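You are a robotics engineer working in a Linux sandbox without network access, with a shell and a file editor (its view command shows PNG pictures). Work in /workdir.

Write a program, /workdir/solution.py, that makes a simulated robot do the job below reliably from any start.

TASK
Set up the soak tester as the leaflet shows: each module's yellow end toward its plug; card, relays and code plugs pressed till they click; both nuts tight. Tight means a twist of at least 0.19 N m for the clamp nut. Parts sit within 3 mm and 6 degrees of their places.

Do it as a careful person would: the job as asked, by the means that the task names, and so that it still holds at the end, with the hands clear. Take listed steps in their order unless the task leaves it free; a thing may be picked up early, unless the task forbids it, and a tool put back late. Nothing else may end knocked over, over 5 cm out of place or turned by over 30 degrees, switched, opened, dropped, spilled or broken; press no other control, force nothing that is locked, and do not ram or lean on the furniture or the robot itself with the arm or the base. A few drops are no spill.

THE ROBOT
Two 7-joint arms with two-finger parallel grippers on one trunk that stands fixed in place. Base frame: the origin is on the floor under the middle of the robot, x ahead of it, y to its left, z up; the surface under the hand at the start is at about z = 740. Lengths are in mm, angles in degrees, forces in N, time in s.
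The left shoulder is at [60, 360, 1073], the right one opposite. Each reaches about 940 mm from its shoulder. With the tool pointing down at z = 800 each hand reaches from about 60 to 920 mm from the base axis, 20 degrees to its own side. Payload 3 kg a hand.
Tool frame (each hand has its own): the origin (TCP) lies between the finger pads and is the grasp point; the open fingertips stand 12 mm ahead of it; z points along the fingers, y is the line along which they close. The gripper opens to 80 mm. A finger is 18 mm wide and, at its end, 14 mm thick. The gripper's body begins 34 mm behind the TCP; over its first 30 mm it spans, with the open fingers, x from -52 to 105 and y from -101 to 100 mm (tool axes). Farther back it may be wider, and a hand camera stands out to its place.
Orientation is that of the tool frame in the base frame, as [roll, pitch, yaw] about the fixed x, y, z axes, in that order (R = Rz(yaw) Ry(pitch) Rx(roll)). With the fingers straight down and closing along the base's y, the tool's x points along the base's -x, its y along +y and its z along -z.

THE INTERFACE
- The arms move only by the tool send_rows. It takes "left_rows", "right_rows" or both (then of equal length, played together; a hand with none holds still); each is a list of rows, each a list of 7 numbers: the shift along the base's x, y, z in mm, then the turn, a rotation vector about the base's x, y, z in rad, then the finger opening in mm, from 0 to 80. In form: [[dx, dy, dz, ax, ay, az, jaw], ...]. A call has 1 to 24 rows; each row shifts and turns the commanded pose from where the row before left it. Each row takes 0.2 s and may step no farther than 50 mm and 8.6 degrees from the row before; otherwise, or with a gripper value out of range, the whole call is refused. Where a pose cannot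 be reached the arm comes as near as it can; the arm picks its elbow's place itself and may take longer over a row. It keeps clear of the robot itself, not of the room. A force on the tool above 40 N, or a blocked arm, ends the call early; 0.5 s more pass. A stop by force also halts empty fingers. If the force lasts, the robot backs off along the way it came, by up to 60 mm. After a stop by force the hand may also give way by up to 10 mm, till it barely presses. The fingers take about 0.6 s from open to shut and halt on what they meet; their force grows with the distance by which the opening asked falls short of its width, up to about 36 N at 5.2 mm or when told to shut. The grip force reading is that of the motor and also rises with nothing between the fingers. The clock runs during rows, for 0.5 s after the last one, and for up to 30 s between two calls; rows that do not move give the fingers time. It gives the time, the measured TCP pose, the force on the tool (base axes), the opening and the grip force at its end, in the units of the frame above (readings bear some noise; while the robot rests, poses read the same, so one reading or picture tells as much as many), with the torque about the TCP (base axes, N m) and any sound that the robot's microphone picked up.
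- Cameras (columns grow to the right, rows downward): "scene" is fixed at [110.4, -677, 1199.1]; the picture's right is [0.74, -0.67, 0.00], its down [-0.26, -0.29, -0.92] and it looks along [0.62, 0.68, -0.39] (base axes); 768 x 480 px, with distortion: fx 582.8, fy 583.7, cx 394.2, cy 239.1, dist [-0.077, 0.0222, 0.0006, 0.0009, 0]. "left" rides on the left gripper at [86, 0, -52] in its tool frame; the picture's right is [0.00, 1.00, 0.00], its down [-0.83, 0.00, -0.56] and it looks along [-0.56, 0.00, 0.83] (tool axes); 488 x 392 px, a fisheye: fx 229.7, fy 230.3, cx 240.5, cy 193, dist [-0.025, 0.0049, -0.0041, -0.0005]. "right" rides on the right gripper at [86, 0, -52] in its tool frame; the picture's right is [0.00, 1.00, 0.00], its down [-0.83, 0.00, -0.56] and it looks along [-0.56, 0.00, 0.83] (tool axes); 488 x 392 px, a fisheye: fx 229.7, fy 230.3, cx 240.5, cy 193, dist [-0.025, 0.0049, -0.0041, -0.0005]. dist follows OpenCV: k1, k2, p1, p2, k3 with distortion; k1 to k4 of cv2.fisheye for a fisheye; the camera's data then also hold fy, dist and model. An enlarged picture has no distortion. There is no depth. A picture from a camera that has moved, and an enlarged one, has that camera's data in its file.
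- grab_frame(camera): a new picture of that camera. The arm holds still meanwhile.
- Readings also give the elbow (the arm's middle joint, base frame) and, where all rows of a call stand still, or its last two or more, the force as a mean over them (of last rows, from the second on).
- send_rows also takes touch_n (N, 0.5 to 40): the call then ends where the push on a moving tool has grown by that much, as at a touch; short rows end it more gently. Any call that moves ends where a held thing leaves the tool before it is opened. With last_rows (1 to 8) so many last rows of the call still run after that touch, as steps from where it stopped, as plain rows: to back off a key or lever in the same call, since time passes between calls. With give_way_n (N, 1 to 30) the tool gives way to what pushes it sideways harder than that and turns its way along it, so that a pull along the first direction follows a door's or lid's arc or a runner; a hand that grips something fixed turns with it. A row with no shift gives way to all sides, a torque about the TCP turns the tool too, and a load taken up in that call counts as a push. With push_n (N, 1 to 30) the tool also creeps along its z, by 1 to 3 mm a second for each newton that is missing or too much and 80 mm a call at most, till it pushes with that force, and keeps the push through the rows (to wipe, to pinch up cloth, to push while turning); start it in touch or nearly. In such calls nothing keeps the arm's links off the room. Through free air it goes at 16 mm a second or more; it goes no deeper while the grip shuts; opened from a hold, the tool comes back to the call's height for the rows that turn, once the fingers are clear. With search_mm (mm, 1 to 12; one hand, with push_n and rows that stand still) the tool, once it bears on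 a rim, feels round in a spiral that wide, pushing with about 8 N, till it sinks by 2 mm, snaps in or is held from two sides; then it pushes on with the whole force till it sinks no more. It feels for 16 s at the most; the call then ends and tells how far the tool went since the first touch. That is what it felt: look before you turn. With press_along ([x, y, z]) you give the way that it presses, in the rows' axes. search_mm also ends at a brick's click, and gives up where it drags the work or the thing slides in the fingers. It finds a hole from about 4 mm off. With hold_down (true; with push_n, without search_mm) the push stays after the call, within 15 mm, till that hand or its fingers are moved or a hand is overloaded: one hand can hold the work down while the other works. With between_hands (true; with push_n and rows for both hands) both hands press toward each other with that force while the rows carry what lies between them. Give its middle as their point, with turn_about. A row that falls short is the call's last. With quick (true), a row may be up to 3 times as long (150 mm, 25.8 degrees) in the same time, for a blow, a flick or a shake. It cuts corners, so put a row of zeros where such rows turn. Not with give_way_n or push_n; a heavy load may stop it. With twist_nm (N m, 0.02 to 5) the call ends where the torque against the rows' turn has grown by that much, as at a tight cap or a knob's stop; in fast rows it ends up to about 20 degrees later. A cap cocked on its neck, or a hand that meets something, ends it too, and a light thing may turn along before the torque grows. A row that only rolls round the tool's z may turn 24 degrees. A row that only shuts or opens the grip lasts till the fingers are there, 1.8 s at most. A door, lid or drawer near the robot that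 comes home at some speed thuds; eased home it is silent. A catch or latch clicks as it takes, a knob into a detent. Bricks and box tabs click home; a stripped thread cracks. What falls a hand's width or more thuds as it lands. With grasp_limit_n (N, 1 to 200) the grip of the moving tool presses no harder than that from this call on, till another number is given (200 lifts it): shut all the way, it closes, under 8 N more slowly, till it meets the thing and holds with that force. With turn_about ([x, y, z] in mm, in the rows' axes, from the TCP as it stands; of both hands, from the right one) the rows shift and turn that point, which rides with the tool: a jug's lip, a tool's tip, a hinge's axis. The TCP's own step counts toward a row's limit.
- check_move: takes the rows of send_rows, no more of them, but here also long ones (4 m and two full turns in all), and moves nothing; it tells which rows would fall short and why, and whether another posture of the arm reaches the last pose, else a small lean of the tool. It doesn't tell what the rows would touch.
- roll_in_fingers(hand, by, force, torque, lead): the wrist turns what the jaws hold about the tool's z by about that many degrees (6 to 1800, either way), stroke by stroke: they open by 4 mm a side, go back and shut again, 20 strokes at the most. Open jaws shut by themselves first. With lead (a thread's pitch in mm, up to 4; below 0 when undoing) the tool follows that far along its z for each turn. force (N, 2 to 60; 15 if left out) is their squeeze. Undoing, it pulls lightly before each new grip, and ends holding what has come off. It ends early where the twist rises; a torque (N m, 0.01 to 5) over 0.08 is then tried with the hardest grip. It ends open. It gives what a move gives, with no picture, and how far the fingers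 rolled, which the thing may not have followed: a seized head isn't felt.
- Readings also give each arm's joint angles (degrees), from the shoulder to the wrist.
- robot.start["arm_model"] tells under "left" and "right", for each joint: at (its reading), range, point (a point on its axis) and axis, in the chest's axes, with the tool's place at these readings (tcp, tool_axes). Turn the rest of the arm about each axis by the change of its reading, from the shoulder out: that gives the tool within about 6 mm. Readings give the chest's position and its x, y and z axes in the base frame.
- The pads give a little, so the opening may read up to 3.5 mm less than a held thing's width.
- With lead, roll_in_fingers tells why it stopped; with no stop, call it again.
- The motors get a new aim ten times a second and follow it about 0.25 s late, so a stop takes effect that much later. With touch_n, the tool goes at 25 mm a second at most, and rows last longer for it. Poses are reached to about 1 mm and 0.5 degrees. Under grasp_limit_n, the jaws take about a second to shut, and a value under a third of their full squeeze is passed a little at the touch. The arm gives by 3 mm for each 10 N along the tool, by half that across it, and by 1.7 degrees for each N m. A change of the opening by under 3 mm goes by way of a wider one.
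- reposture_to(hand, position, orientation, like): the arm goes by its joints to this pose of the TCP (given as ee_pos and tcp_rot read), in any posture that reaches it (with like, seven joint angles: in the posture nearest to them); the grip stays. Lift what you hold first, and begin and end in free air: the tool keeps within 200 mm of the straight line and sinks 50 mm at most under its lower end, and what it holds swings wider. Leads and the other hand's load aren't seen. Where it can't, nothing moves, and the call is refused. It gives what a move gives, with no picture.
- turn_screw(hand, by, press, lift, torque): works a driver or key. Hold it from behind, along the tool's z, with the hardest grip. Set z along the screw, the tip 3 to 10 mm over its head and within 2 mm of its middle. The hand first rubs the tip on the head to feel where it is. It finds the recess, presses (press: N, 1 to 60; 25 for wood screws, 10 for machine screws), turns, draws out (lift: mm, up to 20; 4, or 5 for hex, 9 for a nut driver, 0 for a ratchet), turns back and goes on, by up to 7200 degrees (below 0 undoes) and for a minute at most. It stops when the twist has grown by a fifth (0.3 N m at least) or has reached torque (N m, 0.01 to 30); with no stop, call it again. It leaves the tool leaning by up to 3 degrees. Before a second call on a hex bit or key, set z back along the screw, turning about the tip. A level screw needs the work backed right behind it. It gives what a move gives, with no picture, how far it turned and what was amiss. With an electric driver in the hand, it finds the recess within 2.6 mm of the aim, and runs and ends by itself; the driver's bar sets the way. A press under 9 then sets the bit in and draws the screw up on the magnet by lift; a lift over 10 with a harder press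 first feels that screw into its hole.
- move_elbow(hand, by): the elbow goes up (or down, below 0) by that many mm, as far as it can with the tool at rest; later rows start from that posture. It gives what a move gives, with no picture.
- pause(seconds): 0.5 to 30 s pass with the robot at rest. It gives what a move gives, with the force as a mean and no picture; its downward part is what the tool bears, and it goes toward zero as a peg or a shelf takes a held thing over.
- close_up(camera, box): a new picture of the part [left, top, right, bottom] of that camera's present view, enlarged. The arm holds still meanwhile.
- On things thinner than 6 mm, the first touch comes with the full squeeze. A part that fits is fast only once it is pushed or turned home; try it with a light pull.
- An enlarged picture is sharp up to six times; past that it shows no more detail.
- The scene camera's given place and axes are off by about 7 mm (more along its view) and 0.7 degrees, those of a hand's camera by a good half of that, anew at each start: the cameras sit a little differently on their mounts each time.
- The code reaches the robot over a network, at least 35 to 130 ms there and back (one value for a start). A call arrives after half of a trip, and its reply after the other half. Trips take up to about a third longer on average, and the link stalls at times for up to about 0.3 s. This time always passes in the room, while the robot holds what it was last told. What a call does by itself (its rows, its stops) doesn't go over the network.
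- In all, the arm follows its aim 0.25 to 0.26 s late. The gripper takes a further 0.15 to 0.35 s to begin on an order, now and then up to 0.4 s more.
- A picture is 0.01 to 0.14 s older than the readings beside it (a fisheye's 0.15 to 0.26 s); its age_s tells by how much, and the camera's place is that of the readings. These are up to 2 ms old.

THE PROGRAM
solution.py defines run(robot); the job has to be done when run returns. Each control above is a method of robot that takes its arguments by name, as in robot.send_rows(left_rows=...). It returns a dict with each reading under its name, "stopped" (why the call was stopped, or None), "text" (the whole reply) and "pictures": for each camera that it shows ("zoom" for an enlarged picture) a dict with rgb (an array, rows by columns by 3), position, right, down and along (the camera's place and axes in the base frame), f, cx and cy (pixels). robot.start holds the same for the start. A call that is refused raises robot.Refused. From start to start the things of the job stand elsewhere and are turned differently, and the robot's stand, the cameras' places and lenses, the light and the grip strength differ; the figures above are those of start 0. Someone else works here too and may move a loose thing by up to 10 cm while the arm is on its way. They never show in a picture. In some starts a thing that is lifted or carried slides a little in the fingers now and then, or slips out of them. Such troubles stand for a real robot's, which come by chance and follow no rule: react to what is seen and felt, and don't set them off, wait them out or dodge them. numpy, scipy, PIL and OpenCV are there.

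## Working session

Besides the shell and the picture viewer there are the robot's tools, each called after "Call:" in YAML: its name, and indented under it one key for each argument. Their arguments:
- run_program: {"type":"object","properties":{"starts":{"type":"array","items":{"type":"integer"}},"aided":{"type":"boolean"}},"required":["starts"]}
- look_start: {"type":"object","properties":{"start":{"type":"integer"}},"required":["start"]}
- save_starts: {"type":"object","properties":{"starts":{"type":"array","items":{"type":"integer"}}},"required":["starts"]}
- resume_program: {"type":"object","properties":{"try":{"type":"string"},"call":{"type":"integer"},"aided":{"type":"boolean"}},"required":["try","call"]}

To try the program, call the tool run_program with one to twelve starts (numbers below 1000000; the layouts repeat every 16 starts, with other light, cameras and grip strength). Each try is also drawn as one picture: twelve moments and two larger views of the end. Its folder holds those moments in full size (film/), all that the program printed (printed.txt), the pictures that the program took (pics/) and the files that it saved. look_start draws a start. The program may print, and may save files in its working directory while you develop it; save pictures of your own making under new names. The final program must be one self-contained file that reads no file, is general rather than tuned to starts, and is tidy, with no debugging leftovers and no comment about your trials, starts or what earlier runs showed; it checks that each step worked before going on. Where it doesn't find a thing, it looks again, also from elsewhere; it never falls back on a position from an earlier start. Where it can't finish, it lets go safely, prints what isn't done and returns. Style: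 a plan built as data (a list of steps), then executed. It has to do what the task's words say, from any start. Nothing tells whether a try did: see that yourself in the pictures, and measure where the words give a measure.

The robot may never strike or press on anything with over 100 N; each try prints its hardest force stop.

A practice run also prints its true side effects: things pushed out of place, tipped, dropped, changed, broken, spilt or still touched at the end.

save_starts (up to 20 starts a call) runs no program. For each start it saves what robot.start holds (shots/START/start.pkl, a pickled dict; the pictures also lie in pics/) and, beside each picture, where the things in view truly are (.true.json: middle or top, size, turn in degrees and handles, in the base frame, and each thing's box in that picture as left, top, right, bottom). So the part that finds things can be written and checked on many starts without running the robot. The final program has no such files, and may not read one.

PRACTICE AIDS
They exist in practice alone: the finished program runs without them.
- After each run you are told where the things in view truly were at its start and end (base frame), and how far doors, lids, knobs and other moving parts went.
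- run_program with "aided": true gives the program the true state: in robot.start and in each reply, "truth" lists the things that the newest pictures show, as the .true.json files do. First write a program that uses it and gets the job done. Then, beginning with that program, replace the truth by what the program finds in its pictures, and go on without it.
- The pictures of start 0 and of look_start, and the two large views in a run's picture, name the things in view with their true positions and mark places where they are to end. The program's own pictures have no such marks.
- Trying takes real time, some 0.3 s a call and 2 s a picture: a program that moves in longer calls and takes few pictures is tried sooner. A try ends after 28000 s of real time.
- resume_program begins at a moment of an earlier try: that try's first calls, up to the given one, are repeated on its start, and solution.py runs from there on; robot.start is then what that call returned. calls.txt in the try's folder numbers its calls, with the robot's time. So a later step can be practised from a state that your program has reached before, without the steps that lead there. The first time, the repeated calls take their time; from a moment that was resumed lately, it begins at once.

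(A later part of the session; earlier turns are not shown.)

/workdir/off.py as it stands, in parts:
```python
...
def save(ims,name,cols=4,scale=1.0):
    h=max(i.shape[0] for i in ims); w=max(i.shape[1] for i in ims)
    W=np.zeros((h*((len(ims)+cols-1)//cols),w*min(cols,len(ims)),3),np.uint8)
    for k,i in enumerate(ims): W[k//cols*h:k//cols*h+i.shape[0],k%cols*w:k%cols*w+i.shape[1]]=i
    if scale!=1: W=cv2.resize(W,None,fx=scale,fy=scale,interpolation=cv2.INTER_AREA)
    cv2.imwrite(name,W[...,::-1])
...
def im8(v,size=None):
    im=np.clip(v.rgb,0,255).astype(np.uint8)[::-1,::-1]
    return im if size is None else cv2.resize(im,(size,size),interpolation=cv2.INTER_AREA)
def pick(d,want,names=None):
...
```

Call:
run_program:
  starts: [38,39,40,41,42,43,44,45,46,47,48,49]

```text
start 38: the program ran to its end; ended at 2202 s after 1173 calls; force stops 0; side effects: none; picture: runs/020_start38/film.png
truly, at the start (base frame, mm): test socket middle [612.0, 106.0, 745.0], turned -71.0 degrees; test socket middle [679.0, 199.0, 745.0], turned -116.0 degrees; test socket middle [777.0, 115.0, 745.0], turned -117.0 degrees; test socket middle [753.0, 226.0, 745.0], turned -92.0 degrees; reference module middle [619.0, 196.0, 744.0], turned -122.0 degrees; reference module middle [729.0, 355.0, 744.0], turned -48.0 degrees; reference module middle [786.0, 301.0, 744.0], turned -90.0 degrees; reference module middle [801.0, 384.0, 744.0], turned -89.0 degrees; clamp bar middle [857.0, 255.0, 757.0], turned -86.0 degrees; logger card middle [890.0, -380.0, 769.0], turned -117.0 degrees; relay middle [776.0, -205.0, 750.0], turned -88.0 degrees; relay middle [739.0, -280.0, 750.0], turned -90.0 degrees; relay middle [808.0, -363.0, 750.0], turned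 -62.0 degrees; relay middle [831.0, -458.0, 750.0], turned -105.0 degrees; code plug middle [708.0, -365.0, 748.0], turned -71.0 degrees; code plug middle [629.0, -144.0, 748.0], turned -84.0 degrees
truly, at the end (base frame, mm): test socket middle [780.0, -74.0, 759.0], turned -90.0 degrees; test socket middle [780.0, -26.0, 759.0], turned -90.0 degrees; test socket middle [780.0, -122.0, 759.0], turned -90.0 degrees; test socket middle [780.0, 22.0, 759.0], turned -90.0 degrees; reference module middle [780.0, -26.0, 766.0], turned -91.0 degrees; reference module middle [780.0, 23.0, 766.0], turned -90.0 degrees; reference module middle [780.0, -123.0, 766.0], turned -90.0 degrees; reference module middle [780.0, -73.0, 766.0], turned -90.0 degrees; clamp bar middle [857.0, 255.0, 757.0], turned -86.0 degrees; logger card middle [897.0, -302.0, 743.0], turned -116.0 degrees; relay middle [776.0, -205.0, 750.0], turned -88.0 degrees; relay middle [739.0, -280.0, 750.0], turned -90.0 degrees; relay middle [808.0, -363.0, 750.0], turned -62.0 degrees; relay middle [831.0, -458.0, 750.0], turned -105.0 degrees; code plug middle [708.0, -365.0, 748.0], turned -71.0 degrees; code plug middle [629.0, -144.0, 748.0], turned -84.0 degrees
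socket 4: the left arm was stopped: stopped in row 14 (left hand): the held thing left the tool; the commanded pose is n
module 1: test drop
module 1: test drop
module 1: the module is not where it was
module 1: the left arm was stopped: out of reach
module 2: test drop
module 3: test drop
module 3: the module does not go in
module 4: the left arm was stopped: out of reach
module 4: test drop
module 4: the right arm was stopped: stopped in row 10 (right hand): the held thing left the tool; the commanded pose is
card: test drop
card: no card is within reach
card: no card is within reach
card: the right arm was stopped: stopped in row 5 (right hand): the force on the tool changed by as much as was aske
card: no card is within reach
card: no card is within reach
NOT DONE card: given up

start 39: the program ran to its end; ended at 1585 s after 765 calls; force stops 0; side effects: none; picture: runs/020_start39/film.png
truly, at the start (base frame, mm): test socket middle [633.0, 71.0, 745.0], turned -58.0 degrees; test socket middle [670.0, 237.0, 745.0], turned -65.0 degrees; test socket middle [796.0, 141.0, 745.0], turned -127.0 degrees; test socket middle [699.0, 171.0, 745.0], turned -60.0 degrees; reference module middle [800.0, 195.0, 744.0], turned -94.0 degrees; reference module middle [651.0, 367.0, 744.0], turned -97.0 degrees; reference module middle [692.0, 290.0, 744.0], turned -82.0 degrees; reference module middle [777.0, 242.0, 744.0], turned -63.0 degrees; clamp bar middle [884.0, 197.0, 757.0], turned -87.0 degrees; logger card middle [849.0, -414.0, 769.0], turned -58.0 degrees; relay middle [885.0, -183.0, 750.0], turned -95.0 degrees; relay middle [789.0, -257.0, 750.0], turned -80.0 degrees; relay middle [839.0, -291.0, 750.0], turned -118.0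 degrees; relay middle [742.0, -409.0, 750.0], turned -92.0 degrees; code plug middle [621.0, -364.0, 748.0], turned -133.0 degrees; code plug middle [611.0, -212.0, 748.0], turned -94.0 degrees
truly, at the end (base frame, mm): test socket middle [780.0, 22.0, 759.0], turned -90.0 degrees; test socket middle [780.0, -74.0, 759.0], turned -90.0 degrees; test socket middle [780.0, -122.0, 759.0], turned -90.0 degrees; test socket middle [780.0, -26.0, 759.0], turned 90.0 degrees; reference module middle [780.0, 21.0, 766.0], turned -90.0 degrees; reference module middle [780.0, -74.0, 766.0], turned -90.0 degrees; reference module middle [740.0, 12.0, 762.0], turned -79.0 degrees; reference module middle [780.0, -26.0, 766.0], turned -90.0 degrees; clamp bar middle [884.0, 197.0, 757.0], turned -87.0 degrees; logger card middle [849.0, -414.0, 769.0], turned -58.0 degrees; relay middle [885.0, -183.0, 750.0], turned -95.0 degrees; relay middle [789.0, -257.0, 750.0], turned -80.0 degrees; relay middle [839.0, -291.0, 750.0], turned -118.0 degrees; relay middle [742.0, -409.0, 750.0], turned -92.0 degrees; code plug middle [621.0, -364.0, 748.0], turned -133.0 degrees; code plug middle [611.0, -212.0, 748.0], turned -94.0 degrees
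socket 4: test drop
module 1: the left arm was stopped: out of reach
module 1: test drop
module 3: the left arm was stopped: stopped in row 23 (left hand): the held thing left the tool; the commanded pose is n
module 3: the module does not go in
module 4: no module is within reach
module 4: no module is within reach
module 4: no module is within reach
module 4: no module is within reach
module 4: no module is within reach
module 4: no module is within reach
NOT DONE module 4: given up

start 40: the program ran to its end; ended at 1677 s after 790 calls; force stops 0; side effects: none; picture: runs/020_start40/film.png
truly, at the start (base frame, mm): test socket middle [628.0, 89.0, 745.0], turned -84.0 degrees; test socket middle [688.0, 206.0, 745.0], turned -76.0 degrees; test socket middle [783.0, 136.0, 745.0], turned -109.0 degrees; test socket middle [779.0, 191.0, 745.0], turned -93.0 degrees; reference module middle [623.0, 265.0, 744.0], turned -74.0 degrees; reference module middle [732.0, 345.0, 744.0], turned -117.0 degrees; reference module middle [784.0, 246.0, 744.0], turned -100.0 degrees; reference module middle [705.0, 285.0, 744.0], turned -90.0 degrees; clamp bar middle [874.0, 197.0, 757.0], turned -82.0 degrees; logger card middle [891.0, -383.0, 769.0], turned -58.0 degrees; relay middle [641.0, -149.0, 750.0], turned -51.0 degrees; relay middle [772.0, -259.0, 750.0], turned -73.0 degrees; relay middle [661.0, -239.0, 750.0], turned -95.0 degrees; relay middle [767.0, -388.0, 750.0], turned -112.0 degrees; code plug middle [675.0, -371.0, 748.0], turned -78.0 degrees; code plug middle [650.0, -204.0, 748.0], turned -101.0 degrees
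truly, at the end (base frame, mm): test socket middle [780.0, 22.0, 759.0], turned -90.0 degrees; test socket middle [780.0, -26.0, 759.0], turned 90.0 degrees; test socket middle [780.0, -74.0, 759.0], turned -90.0 degrees; test socket middle [780.0, -122.0, 759.0], turned -89.0 degrees; reference module middle [780.0, 22.0, 766.0], turned -90.0 degrees; reference module middle [780.0, -122.0, 766.0], turned -88.0 degrees; reference module middle [781.0, -26.0, 766.0], turned -90.0 degrees; reference module middle [780.0, -74.0, 766.0], turned -91.0 degrees; clamp bar middle [874.0, 197.0, 757.0], turned -82.0 degrees; logger card middle [846.0, -50.0, 779.0], turned -90.0 degrees; relay middle [820.0, 22.0, 764.0], turned -90.0 degrees; relay middle [650.0, -91.0, 751.0], turned -31.0 degrees; relay middle [661.0, -239.0, 750.0], turned -95.0 degrees; relay middle [767.0, -388.0, 750.0], turned -112.0 degrees; code plug middle [675.0, -371.0, 748.0], turned -78.0 degrees; code plug middle [650.0, -204.0, 748.0], turned -101.0 degrees
module 3: test drop
module 4: test drop
card: test drop
relay 2: test drop
relay 2: the left arm was stopped: out of reach
relay 2: the left arm was stopped: out of reach
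relay 2: the left arm was stopped: out of reach
relay 2: the left arm was stopped: out of reach
relay 2: the left arm was stopped: out of reach
NOT DONE relay 2: given up

start 41: the program ran to its end; ended at 2648 s after 1254 calls; force stops 0; side effects: none; picture: runs/020_start41/film.png
truly, at the start (base frame, mm): test socket middle [594.0, 59.0, 745.0], turned -90.0 degrees; test socket middle [613.0, 216.0, 745.0], turned -79.0 degrees; test socket middle [788.0, 134.0, 745.0], turned -63.0 degrees; test socket middle [759.0, 200.0, 745.0], turned -64.0 degrees; reference module middle [654.0, 283.0, 744.0], turned -96.0 degrees; reference module middle [691.0, 356.0, 744.0], turned -58.0 degrees; reference module middle [818.0, 276.0, 744.0], turned -91.0 degrees; reference module middle [769.0, 359.0, 744.0], turned -101.0 degrees; clamp bar middle [897.0, 254.0, 757.0], turned -105.0 degrees; logger card middle [858.0, -383.0, 769.0], turned -92.0 degrees; relay middle [889.0, -230.0, 750.0], turned -85.0 degrees; relay middle [792.0, -297.0, 750.0], turned -55.0 degrees; relay middle [656.0, -371.0, 750.0], turned -114.0 degrees; relay middle [898.0, -291.0, 750.0], turned -73.0 degrees; code plug middle [646.0, -275.0, 748.0], turned -116.0 degrees; code plug middle [601.0, -210.0, 748.0], turned -67.0 degrees
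truly, at the end (base frame, mm): test socket middle [780.0, 22.0, 759.0], turned -90.0 degrees; test socket middle [780.0, -26.0, 759.0], turned -90.0 degrees; test socket middle [780.0, -122.0, 759.0], turned -90.0 degrees; test socket middle [780.0, -74.0, 759.0], turned -90.0 degrees; reference module middle [781.0, 22.0, 766.0], turned -90.0 degrees; reference module middle [780.0, -122.0, 766.0], turned -90.0 degrees; reference module middle [779.0, -74.0, 766.0], turned -91.0 degrees; reference module middle [780.0, -26.0, 766.0], turned -90.0 degrees; clamp bar middle [788.0, -50.0, 771.0], turned 90.0 degrees; logger card middle [846.0, -50.0, 779.0], turned 90.0 degrees; relay middle [820.0, 22.0, 764.0], turned -90.0 degrees; relay middle [820.0, -74.0, 764.0], turned -90.0 degrees; relay middle [820.0, -26.0, 765.0], turned -90.0 degrees; relay middle [820.0, -122.0, 764.0], turned -90.0 degrees; code plug middle [738.0, 22.0, 763.0], turned 90.0 degrees; code plug middle [738.0, -26.0, 763.0], turned -90.0 degrees
socket 3: test drop
module 1: the left arm was stopped: out of reach
module 3: the module does not go in
card: test drop
card: test drop
relay 2: test drop
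yellow plug: test drop
yellow plug: the left arm was stopped: out of reach
red plug: test drop
blue plug: test drop
right nut: test drop

start 42: the program ran to its end; ended at 2260 s after 1153 calls; force stops 0; side effects: soak bar is still touched; picture: runs/020_start42/film.png
truly, at the start (base frame, mm): test socket middle [626.0, 106.0, 745.0], turned -67.0 degrees; test socket middle [709.0, 210.0, 745.0], turned -106.0 degrees; test socket middle [672.0, 30.0, 745.0], turned -106.0 degrees; test socket middle [783.0, 131.0, 745.0], turned -114.0 degrees; reference module middle [767.0, 242.0, 744.0], turned -85.0 degrees; reference module middle [635.0, 205.0, 744.0], turned -71.0 degrees; reference module middle [770.0, 290.0, 744.0], turned -113.0 degrees; reference module middle [817.0, 231.0, 744.0], turned -80.0 degrees; clamp bar middle [937.0, 234.0, 757.0], turned -120.0 degrees; logger card middle [875.0, -411.0, 769.0], turned -79.0 degrees; relay middle [704.0, -150.0, 750.0], turned -110.0 degrees; relay middle [809.0, -235.0, 750.0], turned -105.0 degrees; relay middle [753.0, -353.0, 750.0], turned -100.0 degrees; relay middle [782.0, -449.0, 750.0], turned -86.0 degrees; code plug middle [601.0, -264.0, 748.0], turned -106.0 degrees; code plug middle [615.0, -142.0, 748.0], turned -51.0 degrees
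truly, at the end (base frame, mm): test socket middle [780.0, 22.0, 759.0], turned -90.0 degrees; test socket middle [780.0, -74.0, 759.0], turned -90.0 degrees; test socket middle [780.0, -26.0, 759.0], turned -90.0 degrees; test socket middle [780.0, -122.0, 759.0], turned -90.0 degrees; reference module middle [780.0, -122.0, 766.0], turned -90.0 degrees; reference module middle [779.0, -75.0, 766.0], turned -90.0 degrees; reference module middle [780.0, -26.0, 766.0], turned -90.0 degrees; reference module middle [780.0, 22.0, 766.0], turned -90.0 degrees; clamp bar middle [564.0, 535.0, 1005.0], turned -170.0 degrees; logger card middle [846.0, -50.0, 779.0], turned -90.0 degrees; relay middle [820.0, -122.0, 764.0], turned -90.0 degrees; relay middle [820.0, -74.0, 765.0], turned -90.0 degrees; relay middle [820.0, -26.0, 764.0], turned -90.0 degrees; relay middle [820.0, 22.0, 765.0], turned -90.0 degrees; code plug middle [738.0, 22.0, 763.0], turned -90.0 degrees; code plug middle [738.0, -26.0, 763.0], turned -90.0 degrees
socket 3: the socket is not where it was
socket 4: test drop
module 1: test drop
module 1: test drop
module 1: the module is not where it was
module 4: test drop
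card: test drop
card: no click was heard
yellow plug: test drop
clamp bar: the left arm was stopped: stopped in row 15 (left hand): the held thing left the tool; the commanded pose is n
clamp bar: no clamp bar is within reach
clamp bar: no clamp bar is within reach
clamp bar: no clamp bar is within reach
clamp bar: no clamp bar is within reach
clamp bar: no clamp bar is within reach
NOT DONE clamp bar: given up

start 43: the program ran to its end; ended at 2824 s after 1400 calls; force stops 0; side effects: none; picture: runs/020_start43/film.png
truly, at the start (base frame, mm): test socket middle [681.0, 151.0, 745.0], turned -56.0 degrees; test socket middle [646.0, 219.0, 745.0], turned -66.0 degrees; test socket middle [785.0, 140.0, 745.0], turned -108.0 degrees; test socket middle [809.0, 207.0, 745.0], turned -108.0 degrees; reference module middle [736.0, 298.0, 744.0], turned -114.0 degrees; reference module middle [644.0, 345.0, 744.0], turned -68.0 degrees; reference module middle [678.0, 281.0, 744.0], turned -99.0 degrees; reference module middle [744.0, 355.0, 744.0], turned -129.0 degrees; clamp bar middle [875.0, 230.0, 757.0], turned -93.0 degrees; logger card middle [930.0, -364.0, 769.0], turned -82.0 degrees; relay middle [821.0, -234.0, 750.0], turned -77.0 degrees; relay middle [792.0, -288.0, 750.0], turned -64.0 degrees; relay middle [744.0, -288.0, 750.0], turned -95.0 degrees; relay middle [822.0, -370.0, 750.0], turned -80.0 degrees; code plug middle [752.0, -251.0, 748.0], turned -122.0 degrees; code plug middle [636.0, -123.0, 748.0], turned -46.0 degrees
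truly, at the end (base frame, mm): test socket middle [780.0, -26.0, 759.0], turned 90.0 degrees; test socket middle [780.0, -74.0, 759.0], turned -90.0 degrees; test socket middle [780.0, -122.0, 759.0], turned -89.0 degrees; test socket middle [780.0, 22.0, 759.0], turned -90.0 degrees; reference module middle [780.0, -74.0, 766.0], turned -90.0 degrees; reference module middle [779.0, -27.0, 766.0], turned -90.0 degrees; reference module middle [780.0, 21.0, 766.0], turned -90.0 degrees; reference module middle [780.0, -122.0, 766.0], turned -89.0 degrees; clamp bar middle [787.0, -50.0, 771.0], turned 90.0 degrees; logger card middle [846.0, -50.0, 779.0], turned -91.0 degrees; relay middle [820.0, -122.0, 764.0], turned -91.0 degrees; relay middle [820.0, -26.0, 764.0], turned -90.0 degrees; relay middle [820.0, -74.0, 765.0], turned -90.0 degrees; relay middle [820.0, 22.0, 764.0], turned -90.0 degrees; code plug middle [738.0, 22.0, 763.0], turned 90.0 degrees; code plug middle [738.0, -26.0, 763.0], turned -90.0 degrees
socket 4: the socket is not where it was
module 1: test drop
module 3: test drop
module 4: test drop
module 4: the module does not go in
card: test drop
card: the card is not where it was
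card: the right arm was stopped: stopped in row 6 (right hand): the arm was blocked (forearm on something outside); 
card: test drop
relay 3: test drop
relay 4: test drop
white plug: test drop
left nut: test drop
right nut: no nut is within reach
right nut: no nut is within reach
right nut: no nut is within reach
right nut: no nut is within reach
right nut: no nut is within reach
right nut: no nut is within reach
NOT DONE right nut: given up

start 44: the program ran to its end; ended at 1211 s after 617 calls; force stops 0; side effects: none; picture: runs/020_start44/film.png
truly, at the start (base frame, mm): test socket middle [642.0, 60.0, 745.0], turned -75.0 degrees; test socket middle [622.0, 219.0, 745.0], turned -84.0 degrees; test socket middle [735.0, 120.0, 745.0], turned -126.0 degrees; test socket middle [797.0, 195.0, 745.0], turned -48.0 degrees; reference module middle [625.0, 305.0, 744.0], turned -62.0 degrees; reference module middle [717.0, 218.0, 744.0], turned -57.0 degrees; reference module middle [714.0, 265.0, 744.0], turned -70.0 degrees; reference module middle [832.0, 343.0, 744.0], turned -90.0 degrees; clamp bar middle [895.0, 166.0, 757.0], turned -82.0 degrees; logger card middle [855.0, -356.0, 769.0], turned -81.0 degrees; relay middle [697.0, -126.0, 750.0], turned -103.0 degrees; relay middle [804.0, -210.0, 750.0], turned -98.0 degrees; relay middle [754.0, -266.0, 750.0], turned -77.0 degrees; relay middle [665.0, -378.0, 750.0], turned -95.0 degrees; code plug middle [760.0, -382.0, 748.0], turned -121.0 degrees; code plug middle [652.0, -216.0, 748.0], turned -76.0 degrees
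truly, at the end (base frame, mm): test socket middle [780.0, -26.0, 759.0], turned -90.0 degrees; test socket middle [780.0, 22.0, 759.0], turned -90.0 degrees; test socket middle [780.0, -122.0, 759.0], turned -90.0 degrees; test socket middle [780.0, -74.0, 759.0], turned -90.0 degrees; reference module middle [780.0, -75.0, 766.0], turned -90.0 degrees; reference module middle [779.0, -122.0, 766.0], turned -90.0 degrees; reference module middle [780.0, 22.0, 766.0], turned -90.0 degrees; reference module middle [780.0, -26.0, 766.0], turned -90.0 degrees; clamp bar middle [895.0, 166.0, 757.0], turned -82.0 degrees; logger card middle [923.0, -60.0, 743.0], turned -60.0 degrees; relay middle [697.0, -126.0, 750.0], turned -103.0 degrees; relay middle [804.0, -210.0, 750.0], turned -98.0 degrees; relay middle [754.0, -266.0, 750.0], turned -77.0 degrees; relay middle [665.0, -378.0, 750.0], turned -95.0 degrees; code plug middle [760.0, -382.0, 748.0], turned -121.0 degrees; code plug middle [652.0, -216.0, 748.0], turned -76.0 degrees
socket 3: test drop
socket 3: the left arm was stopped: out of reach
module 3: test drop
card: test drop
card: no card is within reach
card: no card is within reach
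card: no card is within reach
card: no card is within reach
card: no card is within reach
NOT DONE card: given up

start 45: the program ran to its end; ended at 1663 s after 841 calls; force stops 0; side effects: none; picture: runs/020_start45/film.png
truly, at the start (base frame, mm): test socket middle [622.0, 115.0, 745.0], turned -118.0 degrees; test socket middle [670.0, 224.0, 745.0], turned -80.0 degrees; test socket middle [753.0, 127.0, 745.0], turned -66.0 degrees; test socket middle [834.0, 198.0, 745.0], turned -100.0 degrees; reference module middle [738.0, 250.0, 744.0], turned -93.0 degrees; reference module middle [647.0, 289.0, 744.0], turned -47.0 degrees; reference module middle [739.0, 196.0, 744.0], turned -81.0 degrees; reference module middle [777.0, 351.0, 744.0], turned -112.0 degrees; clamp bar middle [922.0, 267.0, 757.0], turned -84.0 degrees; logger card middle [843.0, -389.0, 769.0], turned -120.0 degrees; relay middle [642.0, -238.0, 750.0], turned -90.0 degrees; relay middle [758.0, -207.0, 750.0], turned -99.0 degrees; relay middle [669.0, -278.0, 750.0], turned -117.0 degrees; relay middle [832.0, -289.0, 750.0], turned -70.0 degrees; code plug middle [667.0, -372.0, 748.0], turned -131.0 degrees; code plug middle [805.0, -222.0, 748.0], turned -119.0 degrees
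truly, at the end (base frame, mm): test socket middle [780.0, -27.0, 759.0], turned -90.0 degrees; test socket middle [780.0, -75.0, 759.0], turned -90.0 degrees; test socket middle [780.0, -123.0, 759.0], turned -90.0 degrees; test socket middle [780.0, 22.0, 759.0], turned -90.0 degrees; reference module middle [780.0, 21.0, 766.0], turned -90.0 degrees; reference module middle [780.0, -123.0, 766.0], turned -90.0 degrees; reference module middle [780.0, -27.0, 766.0], turned -90.0 degrees; reference module middle [781.0, -74.0, 766.0], turned -90.0 degrees; clamp bar middle [922.0, 267.0, 757.0], turned -84.0 degrees; logger card middle [590.0, 107.0, 743.0], turned -91.0 degrees; relay middle [642.0, -238.0, 750.0], turned -90.0 degrees; relay middle [758.0, -207.0, 750.0], turned -99.0 degrees; relay middle [669.0, -278.0, 750.0], turned -117.0 degrees; relay middle [832.0, -289.0, 750.0], turned -70.0 degrees; code plug middle [667.0, -372.0, 748.0], turned -131.0 degrees; code plug middle [805.0, -222.0, 748.0], turned -119.0 degrees
module 1: the module does not go in
module 1: test drop
module 2: test drop
module 3: test drop
card: test drop
card: the card is not where it was
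card: the card is not where it was
card: the card is not where it was
card: the card is not where it was
card: the card is not where it was
NOT DONE card: given up

start 46: the program ran to its end; ended at 1176 s after 609 calls; force stops 0; side effects: none; picture: runs/020_start46/film.png
truly, at the start (base frame, mm): test socket middle [592.0, 130.0, 745.0], turned -89.0 degrees; test socket middle [645.0, 248.0, 745.0], turned -120.0 degrees; test socket middle [753.0, 144.0, 745.0], turned -127.0 degrees; test socket middle [676.0, 135.0, 745.0], turned -45.0 degrees; reference module middle [592.0, 180.0, 744.0], turned -120.0 degrees; reference module middle [679.0, 349.0, 744.0], turned -79.0 degrees; reference module middle [741.0, 293.0, 744.0], turned -84.0 degrees; reference module middle [783.0, 243.0, 744.0], turned -71.0 degrees; clamp bar middle [880.0, 187.0, 757.0], turned -82.0 degrees; logger card middle [865.0, -366.0, 769.0], turned -79.0 degrees; relay middle [678.0, -126.0, 750.0], turned -63.0 degrees; relay middle [800.0, -322.0, 750.0], turned -121.0 degrees; relay middle [757.0, -277.0, 750.0], turned -116.0 degrees; relay middle [669.0, -444.0, 750.0], turned -71.0 degrees; code plug middle [753.0, -369.0, 748.0], turned -84.0 degrees; code plug middle [682.0, -233.0, 748.0], turned -114.0 degrees
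truly, at the end (base frame, mm): test socket middle [780.0, 22.0, 759.0], turned -90.0 degrees; test socket middle [780.0, -74.0, 759.0], turned -90.0 degrees; test socket middle [780.0, -122.0, 759.0], turned 91.0 degrees; test socket middle [780.0, -26.0, 759.0], turned 90.0 degrees; reference module middle [780.0, -27.0, 766.0], turned -90.0 degrees; reference module middle [780.0, 21.0, 766.0], turned -90.0 degrees; reference module middle [780.0, -74.0, 766.0], turned -90.0 degrees; reference module middle [780.0, -122.0, 766.0], turned -89.0 degrees; clamp bar middle [880.0, 187.0, 757.0], turned -82.0 degrees; logger card middle [894.0, -97.0, 750.0], turned 24.0 degrees; relay middle [677.0, -126.0, 750.0], turned -64.0 degrees; relay middle [800.0, -322.0, 750.0], turned -121.0 degrees; relay middle [757.0, -277.0, 750.0], turned -116.0 degrees; relay middle [669.0, -444.0, 750.0], turned -71.0 degrees; code plug middle [753.0, -369.0, 748.0], turned -84.0 degrees; code plug middle [682.0, -233.0, 748.0], turned -114.0 degrees
socket 4: test drop
module 4: test drop
card: test drop
card: no card is within reach
card: no card is within reach
card: no card is within reach
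card: no card is within reach
card: no card is within reach
NOT DONE card: given up

start 47: the program ran to its end; ended at 1366 s after 725 calls; force stops 0; side effects: none; picture: runs/020_start47/film.png
truly, at the start (base frame, mm): test socket middle [671.0, 133.0, 745.0], turned -76.0 degrees; test socket middle [594.0, 112.0, 745.0], turned -103.0 degrees; test socket middle [782.0, 127.0, 745.0], turned -100.0 degrees; test socket middle [757.0, 208.0, 745.0], turned -85.0 degrees; reference module middle [617.0, 295.0, 744.0], turned -100.0 degrees; reference module middle [588.0, 228.0, 744.0], turned -127.0 degrees; reference module middle [690.0, 233.0, 744.0], turned -55.0 degrees; reference module middle [730.0, 359.0, 744.0], turned -60.0 degrees; clamp bar middle [886.0, 215.0, 757.0], turned -111.0 degrees; logger card middle [930.0, -355.0, 769.0], turned -125.0 degrees; relay middle [644.0, -142.0, 750.0], turned -54.0 degrees; relay middle [655.0, -268.0, 750.0], turned -104.0 degrees; relay middle [813.0, -289.0, 750.0], turned -97.0 degrees; relay middle [813.0, -411.0, 750.0], turned -69.0 degrees; code plug middle [696.0, -345.0, 748.0], turned -126.0 degrees; code plug middle [828.0, -201.0, 748.0], turned -75.0 degrees
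truly, at the end (base frame, mm): test socket middle [780.0, 22.0, 759.0], turned -90.0 degrees; test socket middle [780.0, -26.0, 759.0], turned -90.0 degrees; test socket middle [780.0, -122.0, 759.0], turned 90.0 degrees; test socket middle [780.0, -74.0, 759.0], turned -90.0 degrees; reference module middle [780.0, 21.0, 766.0], turned -89.0 degrees; reference module middle [780.0, -27.0, 766.0], turned -90.0 degrees; reference module middle [780.0, -122.0, 766.0], turned -90.0 degrees; reference module middle [780.0, -75.0, 766.0], turned -90.0 degrees; clamp bar middle [886.0, 215.0, 757.0], turned -111.0 degrees; logger card middle [729.0, -83.0, 761.0], turned -100.0 degrees; relay middle [644.0, -142.0, 750.0], turned -54.0 degrees; relay middle [655.0, -268.0, 750.0], turned -104.0 degrees; relay middle [813.0, -289.0, 750.0], turned -97.0 degrees; relay middle [813.0, -411.0, 750.0], turned -69.0 degrees; code plug middle [696.0, -345.0, 748.0], turned -126.0 degrees; code plug middle [828.0, -201.0, 748.0], turned -75.0 degrees
socket 1: test drop
socket 1: the socket is not where it was
module 2: test drop
module 2: test drop
module 3: the module is not where it was
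module 4: test drop
card: test drop
card: no card is within reach
card: no card is within reach
card: no card is within reach
card: no card is within reach
card: test drop
NOT DONE card: given up

start 48: the program ran to its end; ended at 905 s after 476 calls; force stops 0; side effects: none; picture: runs/020_start48/film.png
truly, at the start (base frame, mm): test socket middle [614.0, 19.0, 745.0], turned -75.0 degrees; test socket middle [685.0, 115.0, 745.0], turned -122.0 degrees; test socket middle [823.0, 154.0, 745.0], turned -64.0 degrees; test socket middle [688.0, 200.0, 745.0], turned -62.0 degrees; reference module middle [620.0, 279.0, 744.0], turned -121.0 degrees; reference module middle [790.0, 374.0, 744.0], turned -111.0 degrees; reference module middle [740.0, 274.0, 744.0], turned -57.0 degrees; reference module middle [683.0, 350.0, 744.0], turned -99.0 degrees; clamp bar middle [913.0, 123.0, 757.0], turned -82.0 degrees; logger card middle [903.0, -392.0, 769.0], turned -111.0 degrees; relay middle [743.0, -256.0, 750.0], turned -107.0 degrees; relay middle [792.0, -270.0, 750.0], turned -82.0 degrees; relay middle [671.0, -253.0, 750.0], turned -86.0 degrees; relay middle [835.0, -330.0, 750.0], turned -73.0 degrees; code plug middle [597.0, -299.0, 748.0], turned -85.0 degrees; code plug middle [645.0, -131.0, 748.0], turned -115.0 degrees
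truly, at the end (base frame, mm): test socket middle [780.0, -26.0, 759.0], turned -90.0 degrees; test socket middle [780.0, -75.0, 759.0], turned -90.0 degrees; test socket middle [780.0, -122.0, 759.0], turned -90.0 degrees; test socket middle [780.0, 22.0, 759.0], turned -90.0 degrees; reference module middle [780.0, -122.0, 766.0], turned -90.0 degrees; reference module middle [779.0, -27.0, 766.0], turned -90.0 degrees; reference module middle [779.0, -75.0, 766.0], turned -90.0 degrees; reference module middle [780.0, 22.0, 766.0], turned -90.0 degrees; clamp bar middle [913.0, 123.0, 757.0], turned -82.0 degrees; logger card middle [922.0, -275.0, 743.0], turned -75.0 degrees; relay middle [743.0, -256.0, 750.0], turned -107.0 degrees; relay middle [792.0, -270.0, 750.0], turned -82.0 degrees; relay middle [671.0, -253.0, 750.0], turned -86.0 degrees; relay middle [835.0, -330.0, 750.0], turned -73.0 degrees; code plug middle [597.0, -299.0, 748.0], turned -85.0 degrees; code plug middle [645.0, -131.0, 748.0], turned -115.0 degrees
module 4: no module is within reach
card: test drop
card: no card is within reach
card: no card is within reach
card: no card is within reach
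card: no card is within reach
card: no card is within reach
NOT DONE card: given up

start 49: the program ran to its end; ended at 2891 s after 1503 calls; force stops 0; side effects: soak code3 is still touched; picture: runs/020_start49/film.png
truly, at the start (base frame, mm): test socket middle [663.0, 26.0, 745.0], turned -111.0 degrees; test socket middle [668.0, 157.0, 745.0], turned -97.0 degrees; test socket middle [798.0, 154.0, 745.0], turned -81.0 degrees; test socket middle [804.0, 224.0, 745.0], turned -113.0 degrees; reference module middle [736.0, 237.0, 744.0], turned -119.0 degrees; reference module middle [651.0, 265.0, 744.0], turned -98.0 degrees; reference module middle [723.0, 291.0, 744.0], turned -69.0 degrees; reference module middle [804.0, 286.0, 744.0], turned -121.0 degrees; clamp bar middle [884.0, 276.0, 757.0], turned -94.0 degrees; logger card middle [929.0, -387.0, 769.0], turned -85.0 degrees; relay middle [691.0, -196.0, 750.0], turned -98.0 degrees; relay middle [793.0, -232.0, 750.0], turned -102.0 degrees; relay middle [751.0, -293.0, 750.0], turned -78.0 degrees; relay middle [661.0, -358.0, 750.0], turned -119.0 degrees; code plug middle [787.0, -360.0, 748.0], turned -82.0 degrees; code plug middle [693.0, -119.0, 748.0], turned -92.0 degrees
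truly, at the end (base frame, mm): test socket middle [780.0, -26.0, 759.0], turned -90.0 degrees; test socket middle [780.0, 22.0, 759.0], turned -90.0 degrees; test socket middle [780.0, -122.0, 759.0], turned -91.0 degrees; test socket middle [780.0, -74.0, 759.0], turned -90.0 degrees; reference module middle [780.0, -74.0, 766.0], turned -90.0 degrees; reference module middle [781.0, 22.0, 766.0], turned -90.0 degrees; reference module middle [780.0, -26.0, 766.0], turned -91.0 degrees; reference module middle [780.0, -122.0, 766.0], turned -90.0 degrees; clamp bar middle [884.0, 276.0, 757.0], turned -94.0 degrees; logger card middle [846.0, -50.0, 779.0], turned -90.0 degrees; relay middle [820.0, 22.0, 764.0], turned -90.0 degrees; relay middle [820.0, -122.0, 764.0], turned 90.0 degrees; relay middle [820.0, -26.0, 764.0], turned -90.0 degrees; relay middle [820.0, -74.0, 764.0], turned -90.0 degrees; code plug middle [738.0, 22.0, 763.0], turned -90.0 degrees; code plug middle [738.0, -26.0, 763.0], turned -91.0 degrees
socket 3: test drop
module 2: test drop
module 3: test drop
module 3: test drop
module 4: test drop
card: test drop
card: test drop
relay 3: test drop
relay 3: test drop
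relay 4: test drop
relay 4: the relay does not go in
relay 4: the left arm was stopped: out of reach
relay 4: test drop
yellow plug: no click was heard
yellow plug: test drop
blue plug: test drop
blue plug: test drop
blue plug: the right arm was stopped: out of reach
blue plug: the right arm was stopped: out of reach
blue plug: the right arm was stopped: out of reach
blue plug: the right arm was stopped: out of reach
NOT DONE blue plug: given up
the right arm was stopped: out of reach
```

```bash
cd /workdir; for n in 38 44 46 47 48; do echo == $n; sed 's/  */ /g' runs/020_start$n/log.txt | awk '/^card call/{f=1} f' | grep -v "^ seen [12]\|^survey\|TROUBLE" | cut -c1-210 | head -14; done
```

```text
== 38
card call 985 right final 3.2 [ 110.92 -330.09] -27 grip 60.0 [ 0. 0. 42.35] [ 0. -20. 0.]
 seen 3 [-0.06 -0.16 0.1 ] 0.85 0.61 z -7.2
 grip 59.4 [-0. -0.01 -0.24] [ 0.08 0. -0.07] 0.68
!! card: test drop
LOST card from [ 110.92 -330.09 -7.8 ] stop [ 92.53 -185.39 56.44] call 999 
 odd [array([ 91.79, -185.25, 37.45])] [array([ 109.75, -250.23, -5.8 ]), array([ -50.3, -120.3, 9. ]), array([-60.53, -35.06, -5.8 ]), array([-59.67, 31.63, -5.8 ]), array([-44.4 , 119.63, 9. ]), array([ 29.92
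 locate card 1061/0.81/85 1061/0.81/84 locate card 1053/0.80/84 673/0.89/85 locate card 622/0.34/92 567/0.32/92 locate card 1057/0.80/84 1053/0.80/84 -> (array([ 117.16, -252.26, -11.68]), array([-1. , 0. , 0.1
!! card: no card is within reach
 odd [array([ 117.16, -252.26, -11.68])] [array([ 109.72, -252.16, -5.8 ]), array([ -52.42, -116.89, 9. ]), array([-64.81, 6.39, 9. ]), array([133.09, 225.88, -5.8 ]), array([-60.7, -53.8, -5.8]), array([-225.1
 locate card 1077/0.82/85 1077/0.82/85 locate card 1077/0.82/85 634/0.84/86 -> (array([ 117.04, -252.18, -11.25]), array([-1. , -0. , 0.09]), -26) call 1064
!! card: no card is within reach
 odd [array([ 117.04, -252.18, -11.25])] [array([ 109.47, -254.81, -5.8 ]), array([ -49.44, -111.02, 9. ]), array([-60.28, -20.3 , -5.8 ]), array([-53.07, 113.23, 9. ]), array([-227.83, 19.84, -5.8 ]), array([-
 locate card 975/0.75/88 973/0.75/88 locate card 971/0.75/88 608/0.81/88 locate card 757/0.46/91 593/0.35/92 locate card 971/0.75/88 970/0.75/88 -> (array([ 117.17, -252.1 , -10.61]), array([-1. , -0.01, 0.03])
card call 1093 right via [-110.16 -211.46] [-1. 0. -0.09] 38.5 [ 96.48 -242.1 ] -26 grip 59.4 [-12.43 0. 20.46] [ -0. -110. -0.]
== 44
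card call 430 right final 3.3 [ 76.48 -305.61] 9 grip 60.0 [ 0. 0. 42.35] [ 0. -20. 0.]
 seen 3 [-0.15 -0.4 0.59] 0.84 0.61 z -8.0
 grip 59.5 [-0.01 0.03 -0.18] [ 0.07 0. -0.15] 0.68
!! card: test drop
LOST card from [ 76.48 -305.61 -7.69] stop [64.48 0.01 60.1 ] call 444 
 odd [array([65.6 , 0.19, 40.05])] [array([80.74, 9.3 , 9. ]), array([138.42, -4.23, -5.8 ]), array([175.19, 167.83, -5.8 ]), array([-63.78, 84.69, 9. ]), array([-63. , -87.78, 9. ]), array([153.9 , 299.63, -5.
 locate card 409/0.35/67 locate card locate card 364/0.24/82 326/0.21/83 locate card 365/0.24/81 170/0.10/4 -> None call 472
 locate card locate card 232/0.13/4 169/0.14/166 locate card 749/0.61/91 748/0.61/91 locate card 748/0.61/91 252/0.14/5 -> (array([144.42, -9.27, -11.85]), array([-1. , -0. , -0.02]), 30) call 480
!! card: no card is within reach
 odd [array([144.42, -9.27, -11.85])] [array([138.74, -5.76, -5.8 ]), array([79.98, 2.78, 9. ]), array([167.37, 210.46, -5.8 ]), array([102.79, 104.14, -5.8 ]), array([150.71, 272.45, -5.8 ]), array([ 45.45, 11
 locate card locate card 238/0.13/2 106/0.17/162 locate card 775/0.63/91 775/0.63/91 locate card 773/0.63/91 249/0.13/3 -> (array([144.18, -9.52, -11.67]), array([-1. , -0. , -0.01]), 29) call 517
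!! card: no card is within reach
 odd [array([144.18, -9.52, -11.67])] [array([138.55, -4.5 , -5.8 ]), array([79.49, -9.19, 9. ]), array([161.03, 272.61, -5.8 ]), array([ -45.64, -112.18, 9. ]), array([-51.91, 113.01, 9. ]), array([-59.74, 39.
 locate card locate card 204/0.15/8 244/0.13/4 locate card 780/0.63/91 775/0.63/91 locate card 774/0.63/91 324/0.45/93 -> (array([144.05, -9.47, -11.42]), array([-1. , -0. , -0.02]), 29) call 546
== 46
card call 430 right final 3.3 [ 87.32 -316.04] 12 grip 60.0 [ 0. 0. 42.35] [ 0. -20. 0.]
 seen 3 [ 0.04 -0.07 -0.01] 0.86 0.67 z -7.8
 grip 59.5 [ 0. -0.03 -0.06] [ 0.19 0. -0.27] 0.72
!! card: test drop
LOST card from [ 87.32 -316.04 -7.75] stop [66.91 -8.31 60.79] call 444 
 odd [array([66.2 , -8.49, 39.32])] [array([111.05, -37.4 , -5.8 ]), array([140.52, 281.21, -5.8 ]), array([-63.6 , -86.57, 9. ]), array([ 33.12, -123.11, 9. ]), array([-63.05, 88.62, 9. ]), array([-226.37, -15
 locate card 858/0.64/84 853/0.64/85 locate card 837/0.63/85 573/0.65/86 locate card 607/0.35/4 253/0.20/5 locate card 838/0.63/85 657/0.54/8 -> (array([114.66, -46.75, -4.6 ]), array([-0.96, 0.25, 0.1 ]), 127)
!! card: no card is within reach
 odd [array([114.66, -46.75, -4.6 ])] [array([109.9 , -48.99, -5.8 ]), array([83.42, 23.12, 9. ]), array([112.56, 190.45, -5.8 ]), array([135.47, 279.61, -5.8 ]), array([ 34.65, -118.31, 9. ]), array([-60.81, -
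 locate card 560/0.96/85 560/0.96/85 locate card 560/0.96/85 780/0.75/85 -> (array([115.05, -46.7 , -4.72]), array([ 0.97, -0.25, 0.08]), -53) call 509
!! card: no card is within reach
 odd [array([115.05, -46.7 , -4.72])] [array([112.01, -52.42, -5.8 ]), array([77.89, -0.59, 9. ]), array([ -43.42, -113.36, 9. ]), array([148.12, 246.74, -5.8 ]), array([-60. , 19.78, -5.8 ]), array([ 56.17, 11
 locate card 570/0.97/85 570/0.97/85 locate card 570/0.97/85 790/0.76/85 -> (array([114.89, -46.68, -4.29]), array([ 0.97, -0.25, 0.08]), -53) call 538
!! card: no card is within reach
== 47
card call 529 right final 20.7 [ 150.33 -305.35] -35 grip 60.0 [ 0. 0. 42.98] [-62. 0. 169.]
 seen 3 [-0.07 -0.33 -0.36] 0.9 0.98 z -8.0
 grip 59.8 [-0.03 -0.04 0.15] [-0.06 -0. -0.01] 0.99
!! card: test drop
LOST card from [ 150.33 -305.35 -7.33] stop [ 75.01 -31.32 60.97] call 544 
 odd [array([ 74.19, -30.76, 39.33])] [array([ 109.53, -111.83, -5.8 ]), array([-63.61, -86.5 , 9. ]), array([-64.5 , 82.47, 9. ]), array([ 77.17, 175.19, -5.8 ]), array([ 22.33, -110.08, 9. ]), array([-59.86, 
 locate card 1024/0.84/84 1024/0.84/84 locate card 1022/0.84/84 626/0.95/84 -> (array([ 116.62, -111.28, -11.52]), array([-0.99, -0. , 0.1 ]), -12) call 573
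!! card: no card is within reach
 odd [array([ 116.62, -111.28, -11.52])] [array([ 109.93, -108.05, -5.8 ]), array([ 78.39, -57.54, 9. ]), array([ 50.92, -117.47, 9. ]), array([-60.64, -6.63, -5.8 ]), array([117.03, 156.63, -5.8 ]), array([ -4
 locate card 1020/0.84/84 1020/0.84/84 locate card 1013/0.83/84 623/0.94/85 -> (array([ 116.64, -111.31, -11.76]), array([-0.99, 0. , 0.1 ]), -12) call 610
!! card: no card is within reach
 REPOSTURE right [ 104. 30. -122. 142. 30. 58. -38.]
 odd [array([ 116.64, -111.31, -11.76])] [array([ 109.5 , -110.82, -5.8 ]), array([ 77.29, -54.43, 9. ]), array([ -48.81, -110.09, 9. ]), array([-59.98, 22.25, -5.8 ]), array([-57.15, 110.55, 9. ]), array([-227
 locate card 1017/0.83/84 1016/0.83/84 locate card 1015/0.83/84 621/0.94/84 -> (array([ 116.7 , -111.39, -11.72]), array([-1. , 0. , 0.1]), -11) call 640
== 48
card call 297 right final 3.4 [ 124.8 -342.24] -20 grip 60.0 [ 0. 0. 42.35] [ 0. -20. 0.]
 seen 3 [-0.09 0.06 0.38] 0.88 0.62 z -7.9
 grip 59.6 [ 0. 0.01 -0.14] [ 0.04 0. -0.12] 0.69
!! card: test drop
LOST card from [ 124.8 -342.24 -7.95] stop [ 95.68 -171.35 58.43] call 311 
 odd [array([ 96.24, -171.08, 36.26])] [array([ 134.14, -221.96, -5.8 ]), array([ 28.26, -121.18, 9. ]), array([ -44.19, -119.49, 9. ]), array([-60.32, -36.75, -5.8 ]), array([175.1 , 178.23, -5.8 ]), array([-6
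 locate card 1093/0.85/88 1077/0.84/88 locate card 1066/0.83/88 545/0.40/87 -> (array([ 143.3 , -224.24, -12.39]), array([-1. , -0.01, 0.03]), 14) call 339
!! card: no card is within reach
 odd [array([ 143.3 , -224.24, -12.39])] [array([ 134.67, -224.77, -5.8 ]), array([105.34, 74.05, -5.8 ]), array([ -55.9 , -116.16, 9. ]), array([-60.6 , -3.33, -5.8 ]), array([185.12, 102.61, -5.8 ]), array([1
 locate card 1022/0.81/91 1012/0.80/91 locate card 998/0.79/91 locate card 1004/0.80/91 1004/0.79/91 locate card 999/0.79/91 998/0.79/91 -> (array([ 143.11, -224.26, -12.3 ]), array([-1. , -0. , -0.02]), 15) ca
!! card: no card is within reach
 odd [array([ 143.11, -224.26, -12.3 ])] [array([ 134.11, -221.2 , -5.8 ]), array([81.21, 61.17, 9. ]), array([ -47.34, -110.68, 9. ]), array([170.88, 216.71, -5.8 ]), array([-60.11, -24.42, -5.8 ]), array([-60
 locate card 1071/0.86/85 1018/0.83/88 locate card 991/0.80/88 -> (array([ 143.3 , -224.2 , -11.76]), array([-1. , -0. , 0.04]), 15) call 405
!! card: no card is within reach
```

```bash
cd /workdir && ls runs/020_start41 runs/020_start41/film; sed 's/  */ /g' runs/020_start41/log.txt | awk '/^card call/{f=1} /^relay 1/{f=0} f' | grep -v "^ seen [12]\|^survey\|TROUBLE\| odd" | cut -c1-330; cat > t4.py <<'E'
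from off import *
ims=[]
for tag,kind,ev,pose in pick('020_start41',['examine','hand'],['card']):
    ims+=[im8(v,260) for v in ev[:2]]
for tag,kind,ev,pose in pick('020_start46',['examine'],['card'])[:1]:
    ims+=[im8(v,260) for v in ev]
save(ims,'/tmp/a.png',5)
E
python t4.py
```

```text
runs/020_start41:
calls.txt
dump.pkl
film
film.png
log.txt
pics
printed.txt
rec.pkl
solution.py
states.pkl

runs/020_start41/film:
00_0s.png
01_48s.png
02_125s.png
03_222s.png
04_367s.png
05_583s.png
06_884s.png
07_1092s.png
08_1353s.png
09_1687s.png
10_2355s.png
11_2648s.png
card call 538 right final 3.4 [ 79.89 -333.23] -1 grip 60.0 [ 0. 0. 42.35] [ 0. -20. 0.]
 seen 3 [ 0. -0.16 0.05] 0.88 0.65 z -7.6
 grip 59.6 [ 0. 0.15 -0.02] [-0.09 0. 0.11] 0.74
!! card: test drop
LOST card from [ 79.89 -333.23 -7.83] stop [ 64.73 -122.22 58.41] call 552 
 locate card 1298/0.76/85 1295/0.76/85 locate card 1297/0.76/85 828/0.72/87 locate card 365/0.25/99 228/0.26/88 locate card 1298/0.76/85 389/0.27/100 -> (array([ 51.5 , -178.76, -0.93]), array([-0.93, -0.35, 0.08]), 158) call 580
card call 580 right via [-171.5 59.92] [-1. 0.09 0. ] 11.7 [ 74.42 -179.32] 158 grip 46.0 [-8.97 0.78 23. ] [-72. -66. 66.]
 seen 3 [ 0.08 -0.29 0.87] 0.75 0.75 z -1.1
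 grip 44.7 [ 0.33 -0.11 0.56] [-0.15 0.01 0.2 ] 0.71
!! card: test drop
LOST card from [ 74.42 -179.32 -2.82] stop [-158.9 -62.28 29.38] call 594 
 locate card 1229/0.77/84 locate card 1228/0.77/84 832/0.80/86 locate card 584/0.47/91 566/0.42/90 locate card 1229/0.77/84 1228/0.77/84 -> (array([-155.49, -126.88, -11.73]), array([-0.99, 0. , 0.1 ]), -112) call 630
card call 630 right final 19.7 [-147.04 -105.62] -112 grip 60.0 [-11.89 0. 43.4 ] [ 90. -0. -156.]
 REPOSTURE right [ 114. 24. -130. 143. 22. 55. -32.]
 seen 3 [-0.06 -0.09 0.44] 0.8 0.92 z -13.6
 grip 59.1 [ 0.03 -0.01 0.95] [-0.15 0. 0.32] 0.96
 PIVOT? 0.9
 hand [ 0.2 -0.75 0.65] [-0.12 -0.09 0.13] 0.95 59.0
 over (0, 0) [ 0.22 -0.76] left 0.53 of 0.0 [-0.88 -0.97] [-2.3 0.5 0.2] snap
```

View /tmp/a.png

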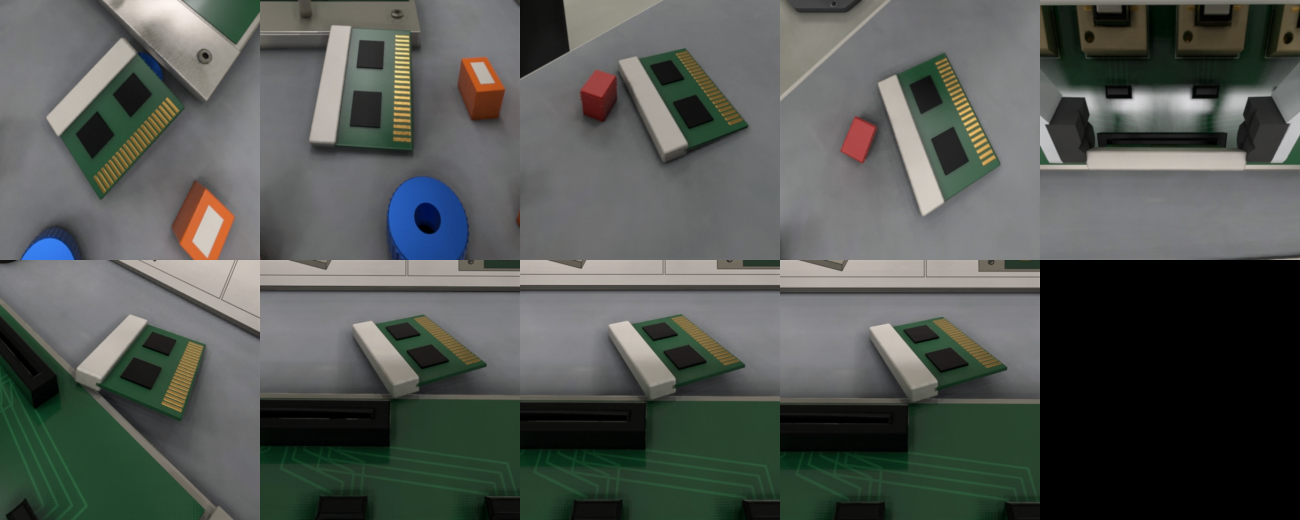

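```bash
cd /workdir && cat > t4.py <<'E'
from off import *
ims=[]
for d in ('020_start41','020_start43'):
    S=pick(d,['seated'],['clamp bar'])
    for tag,kind,ev,pose in S[:1]: ims+=[im8(v,420) for v in ev]
save(ims,'/tmp/a.png',4)
E
python t4.py
```

```text
(no output)
```

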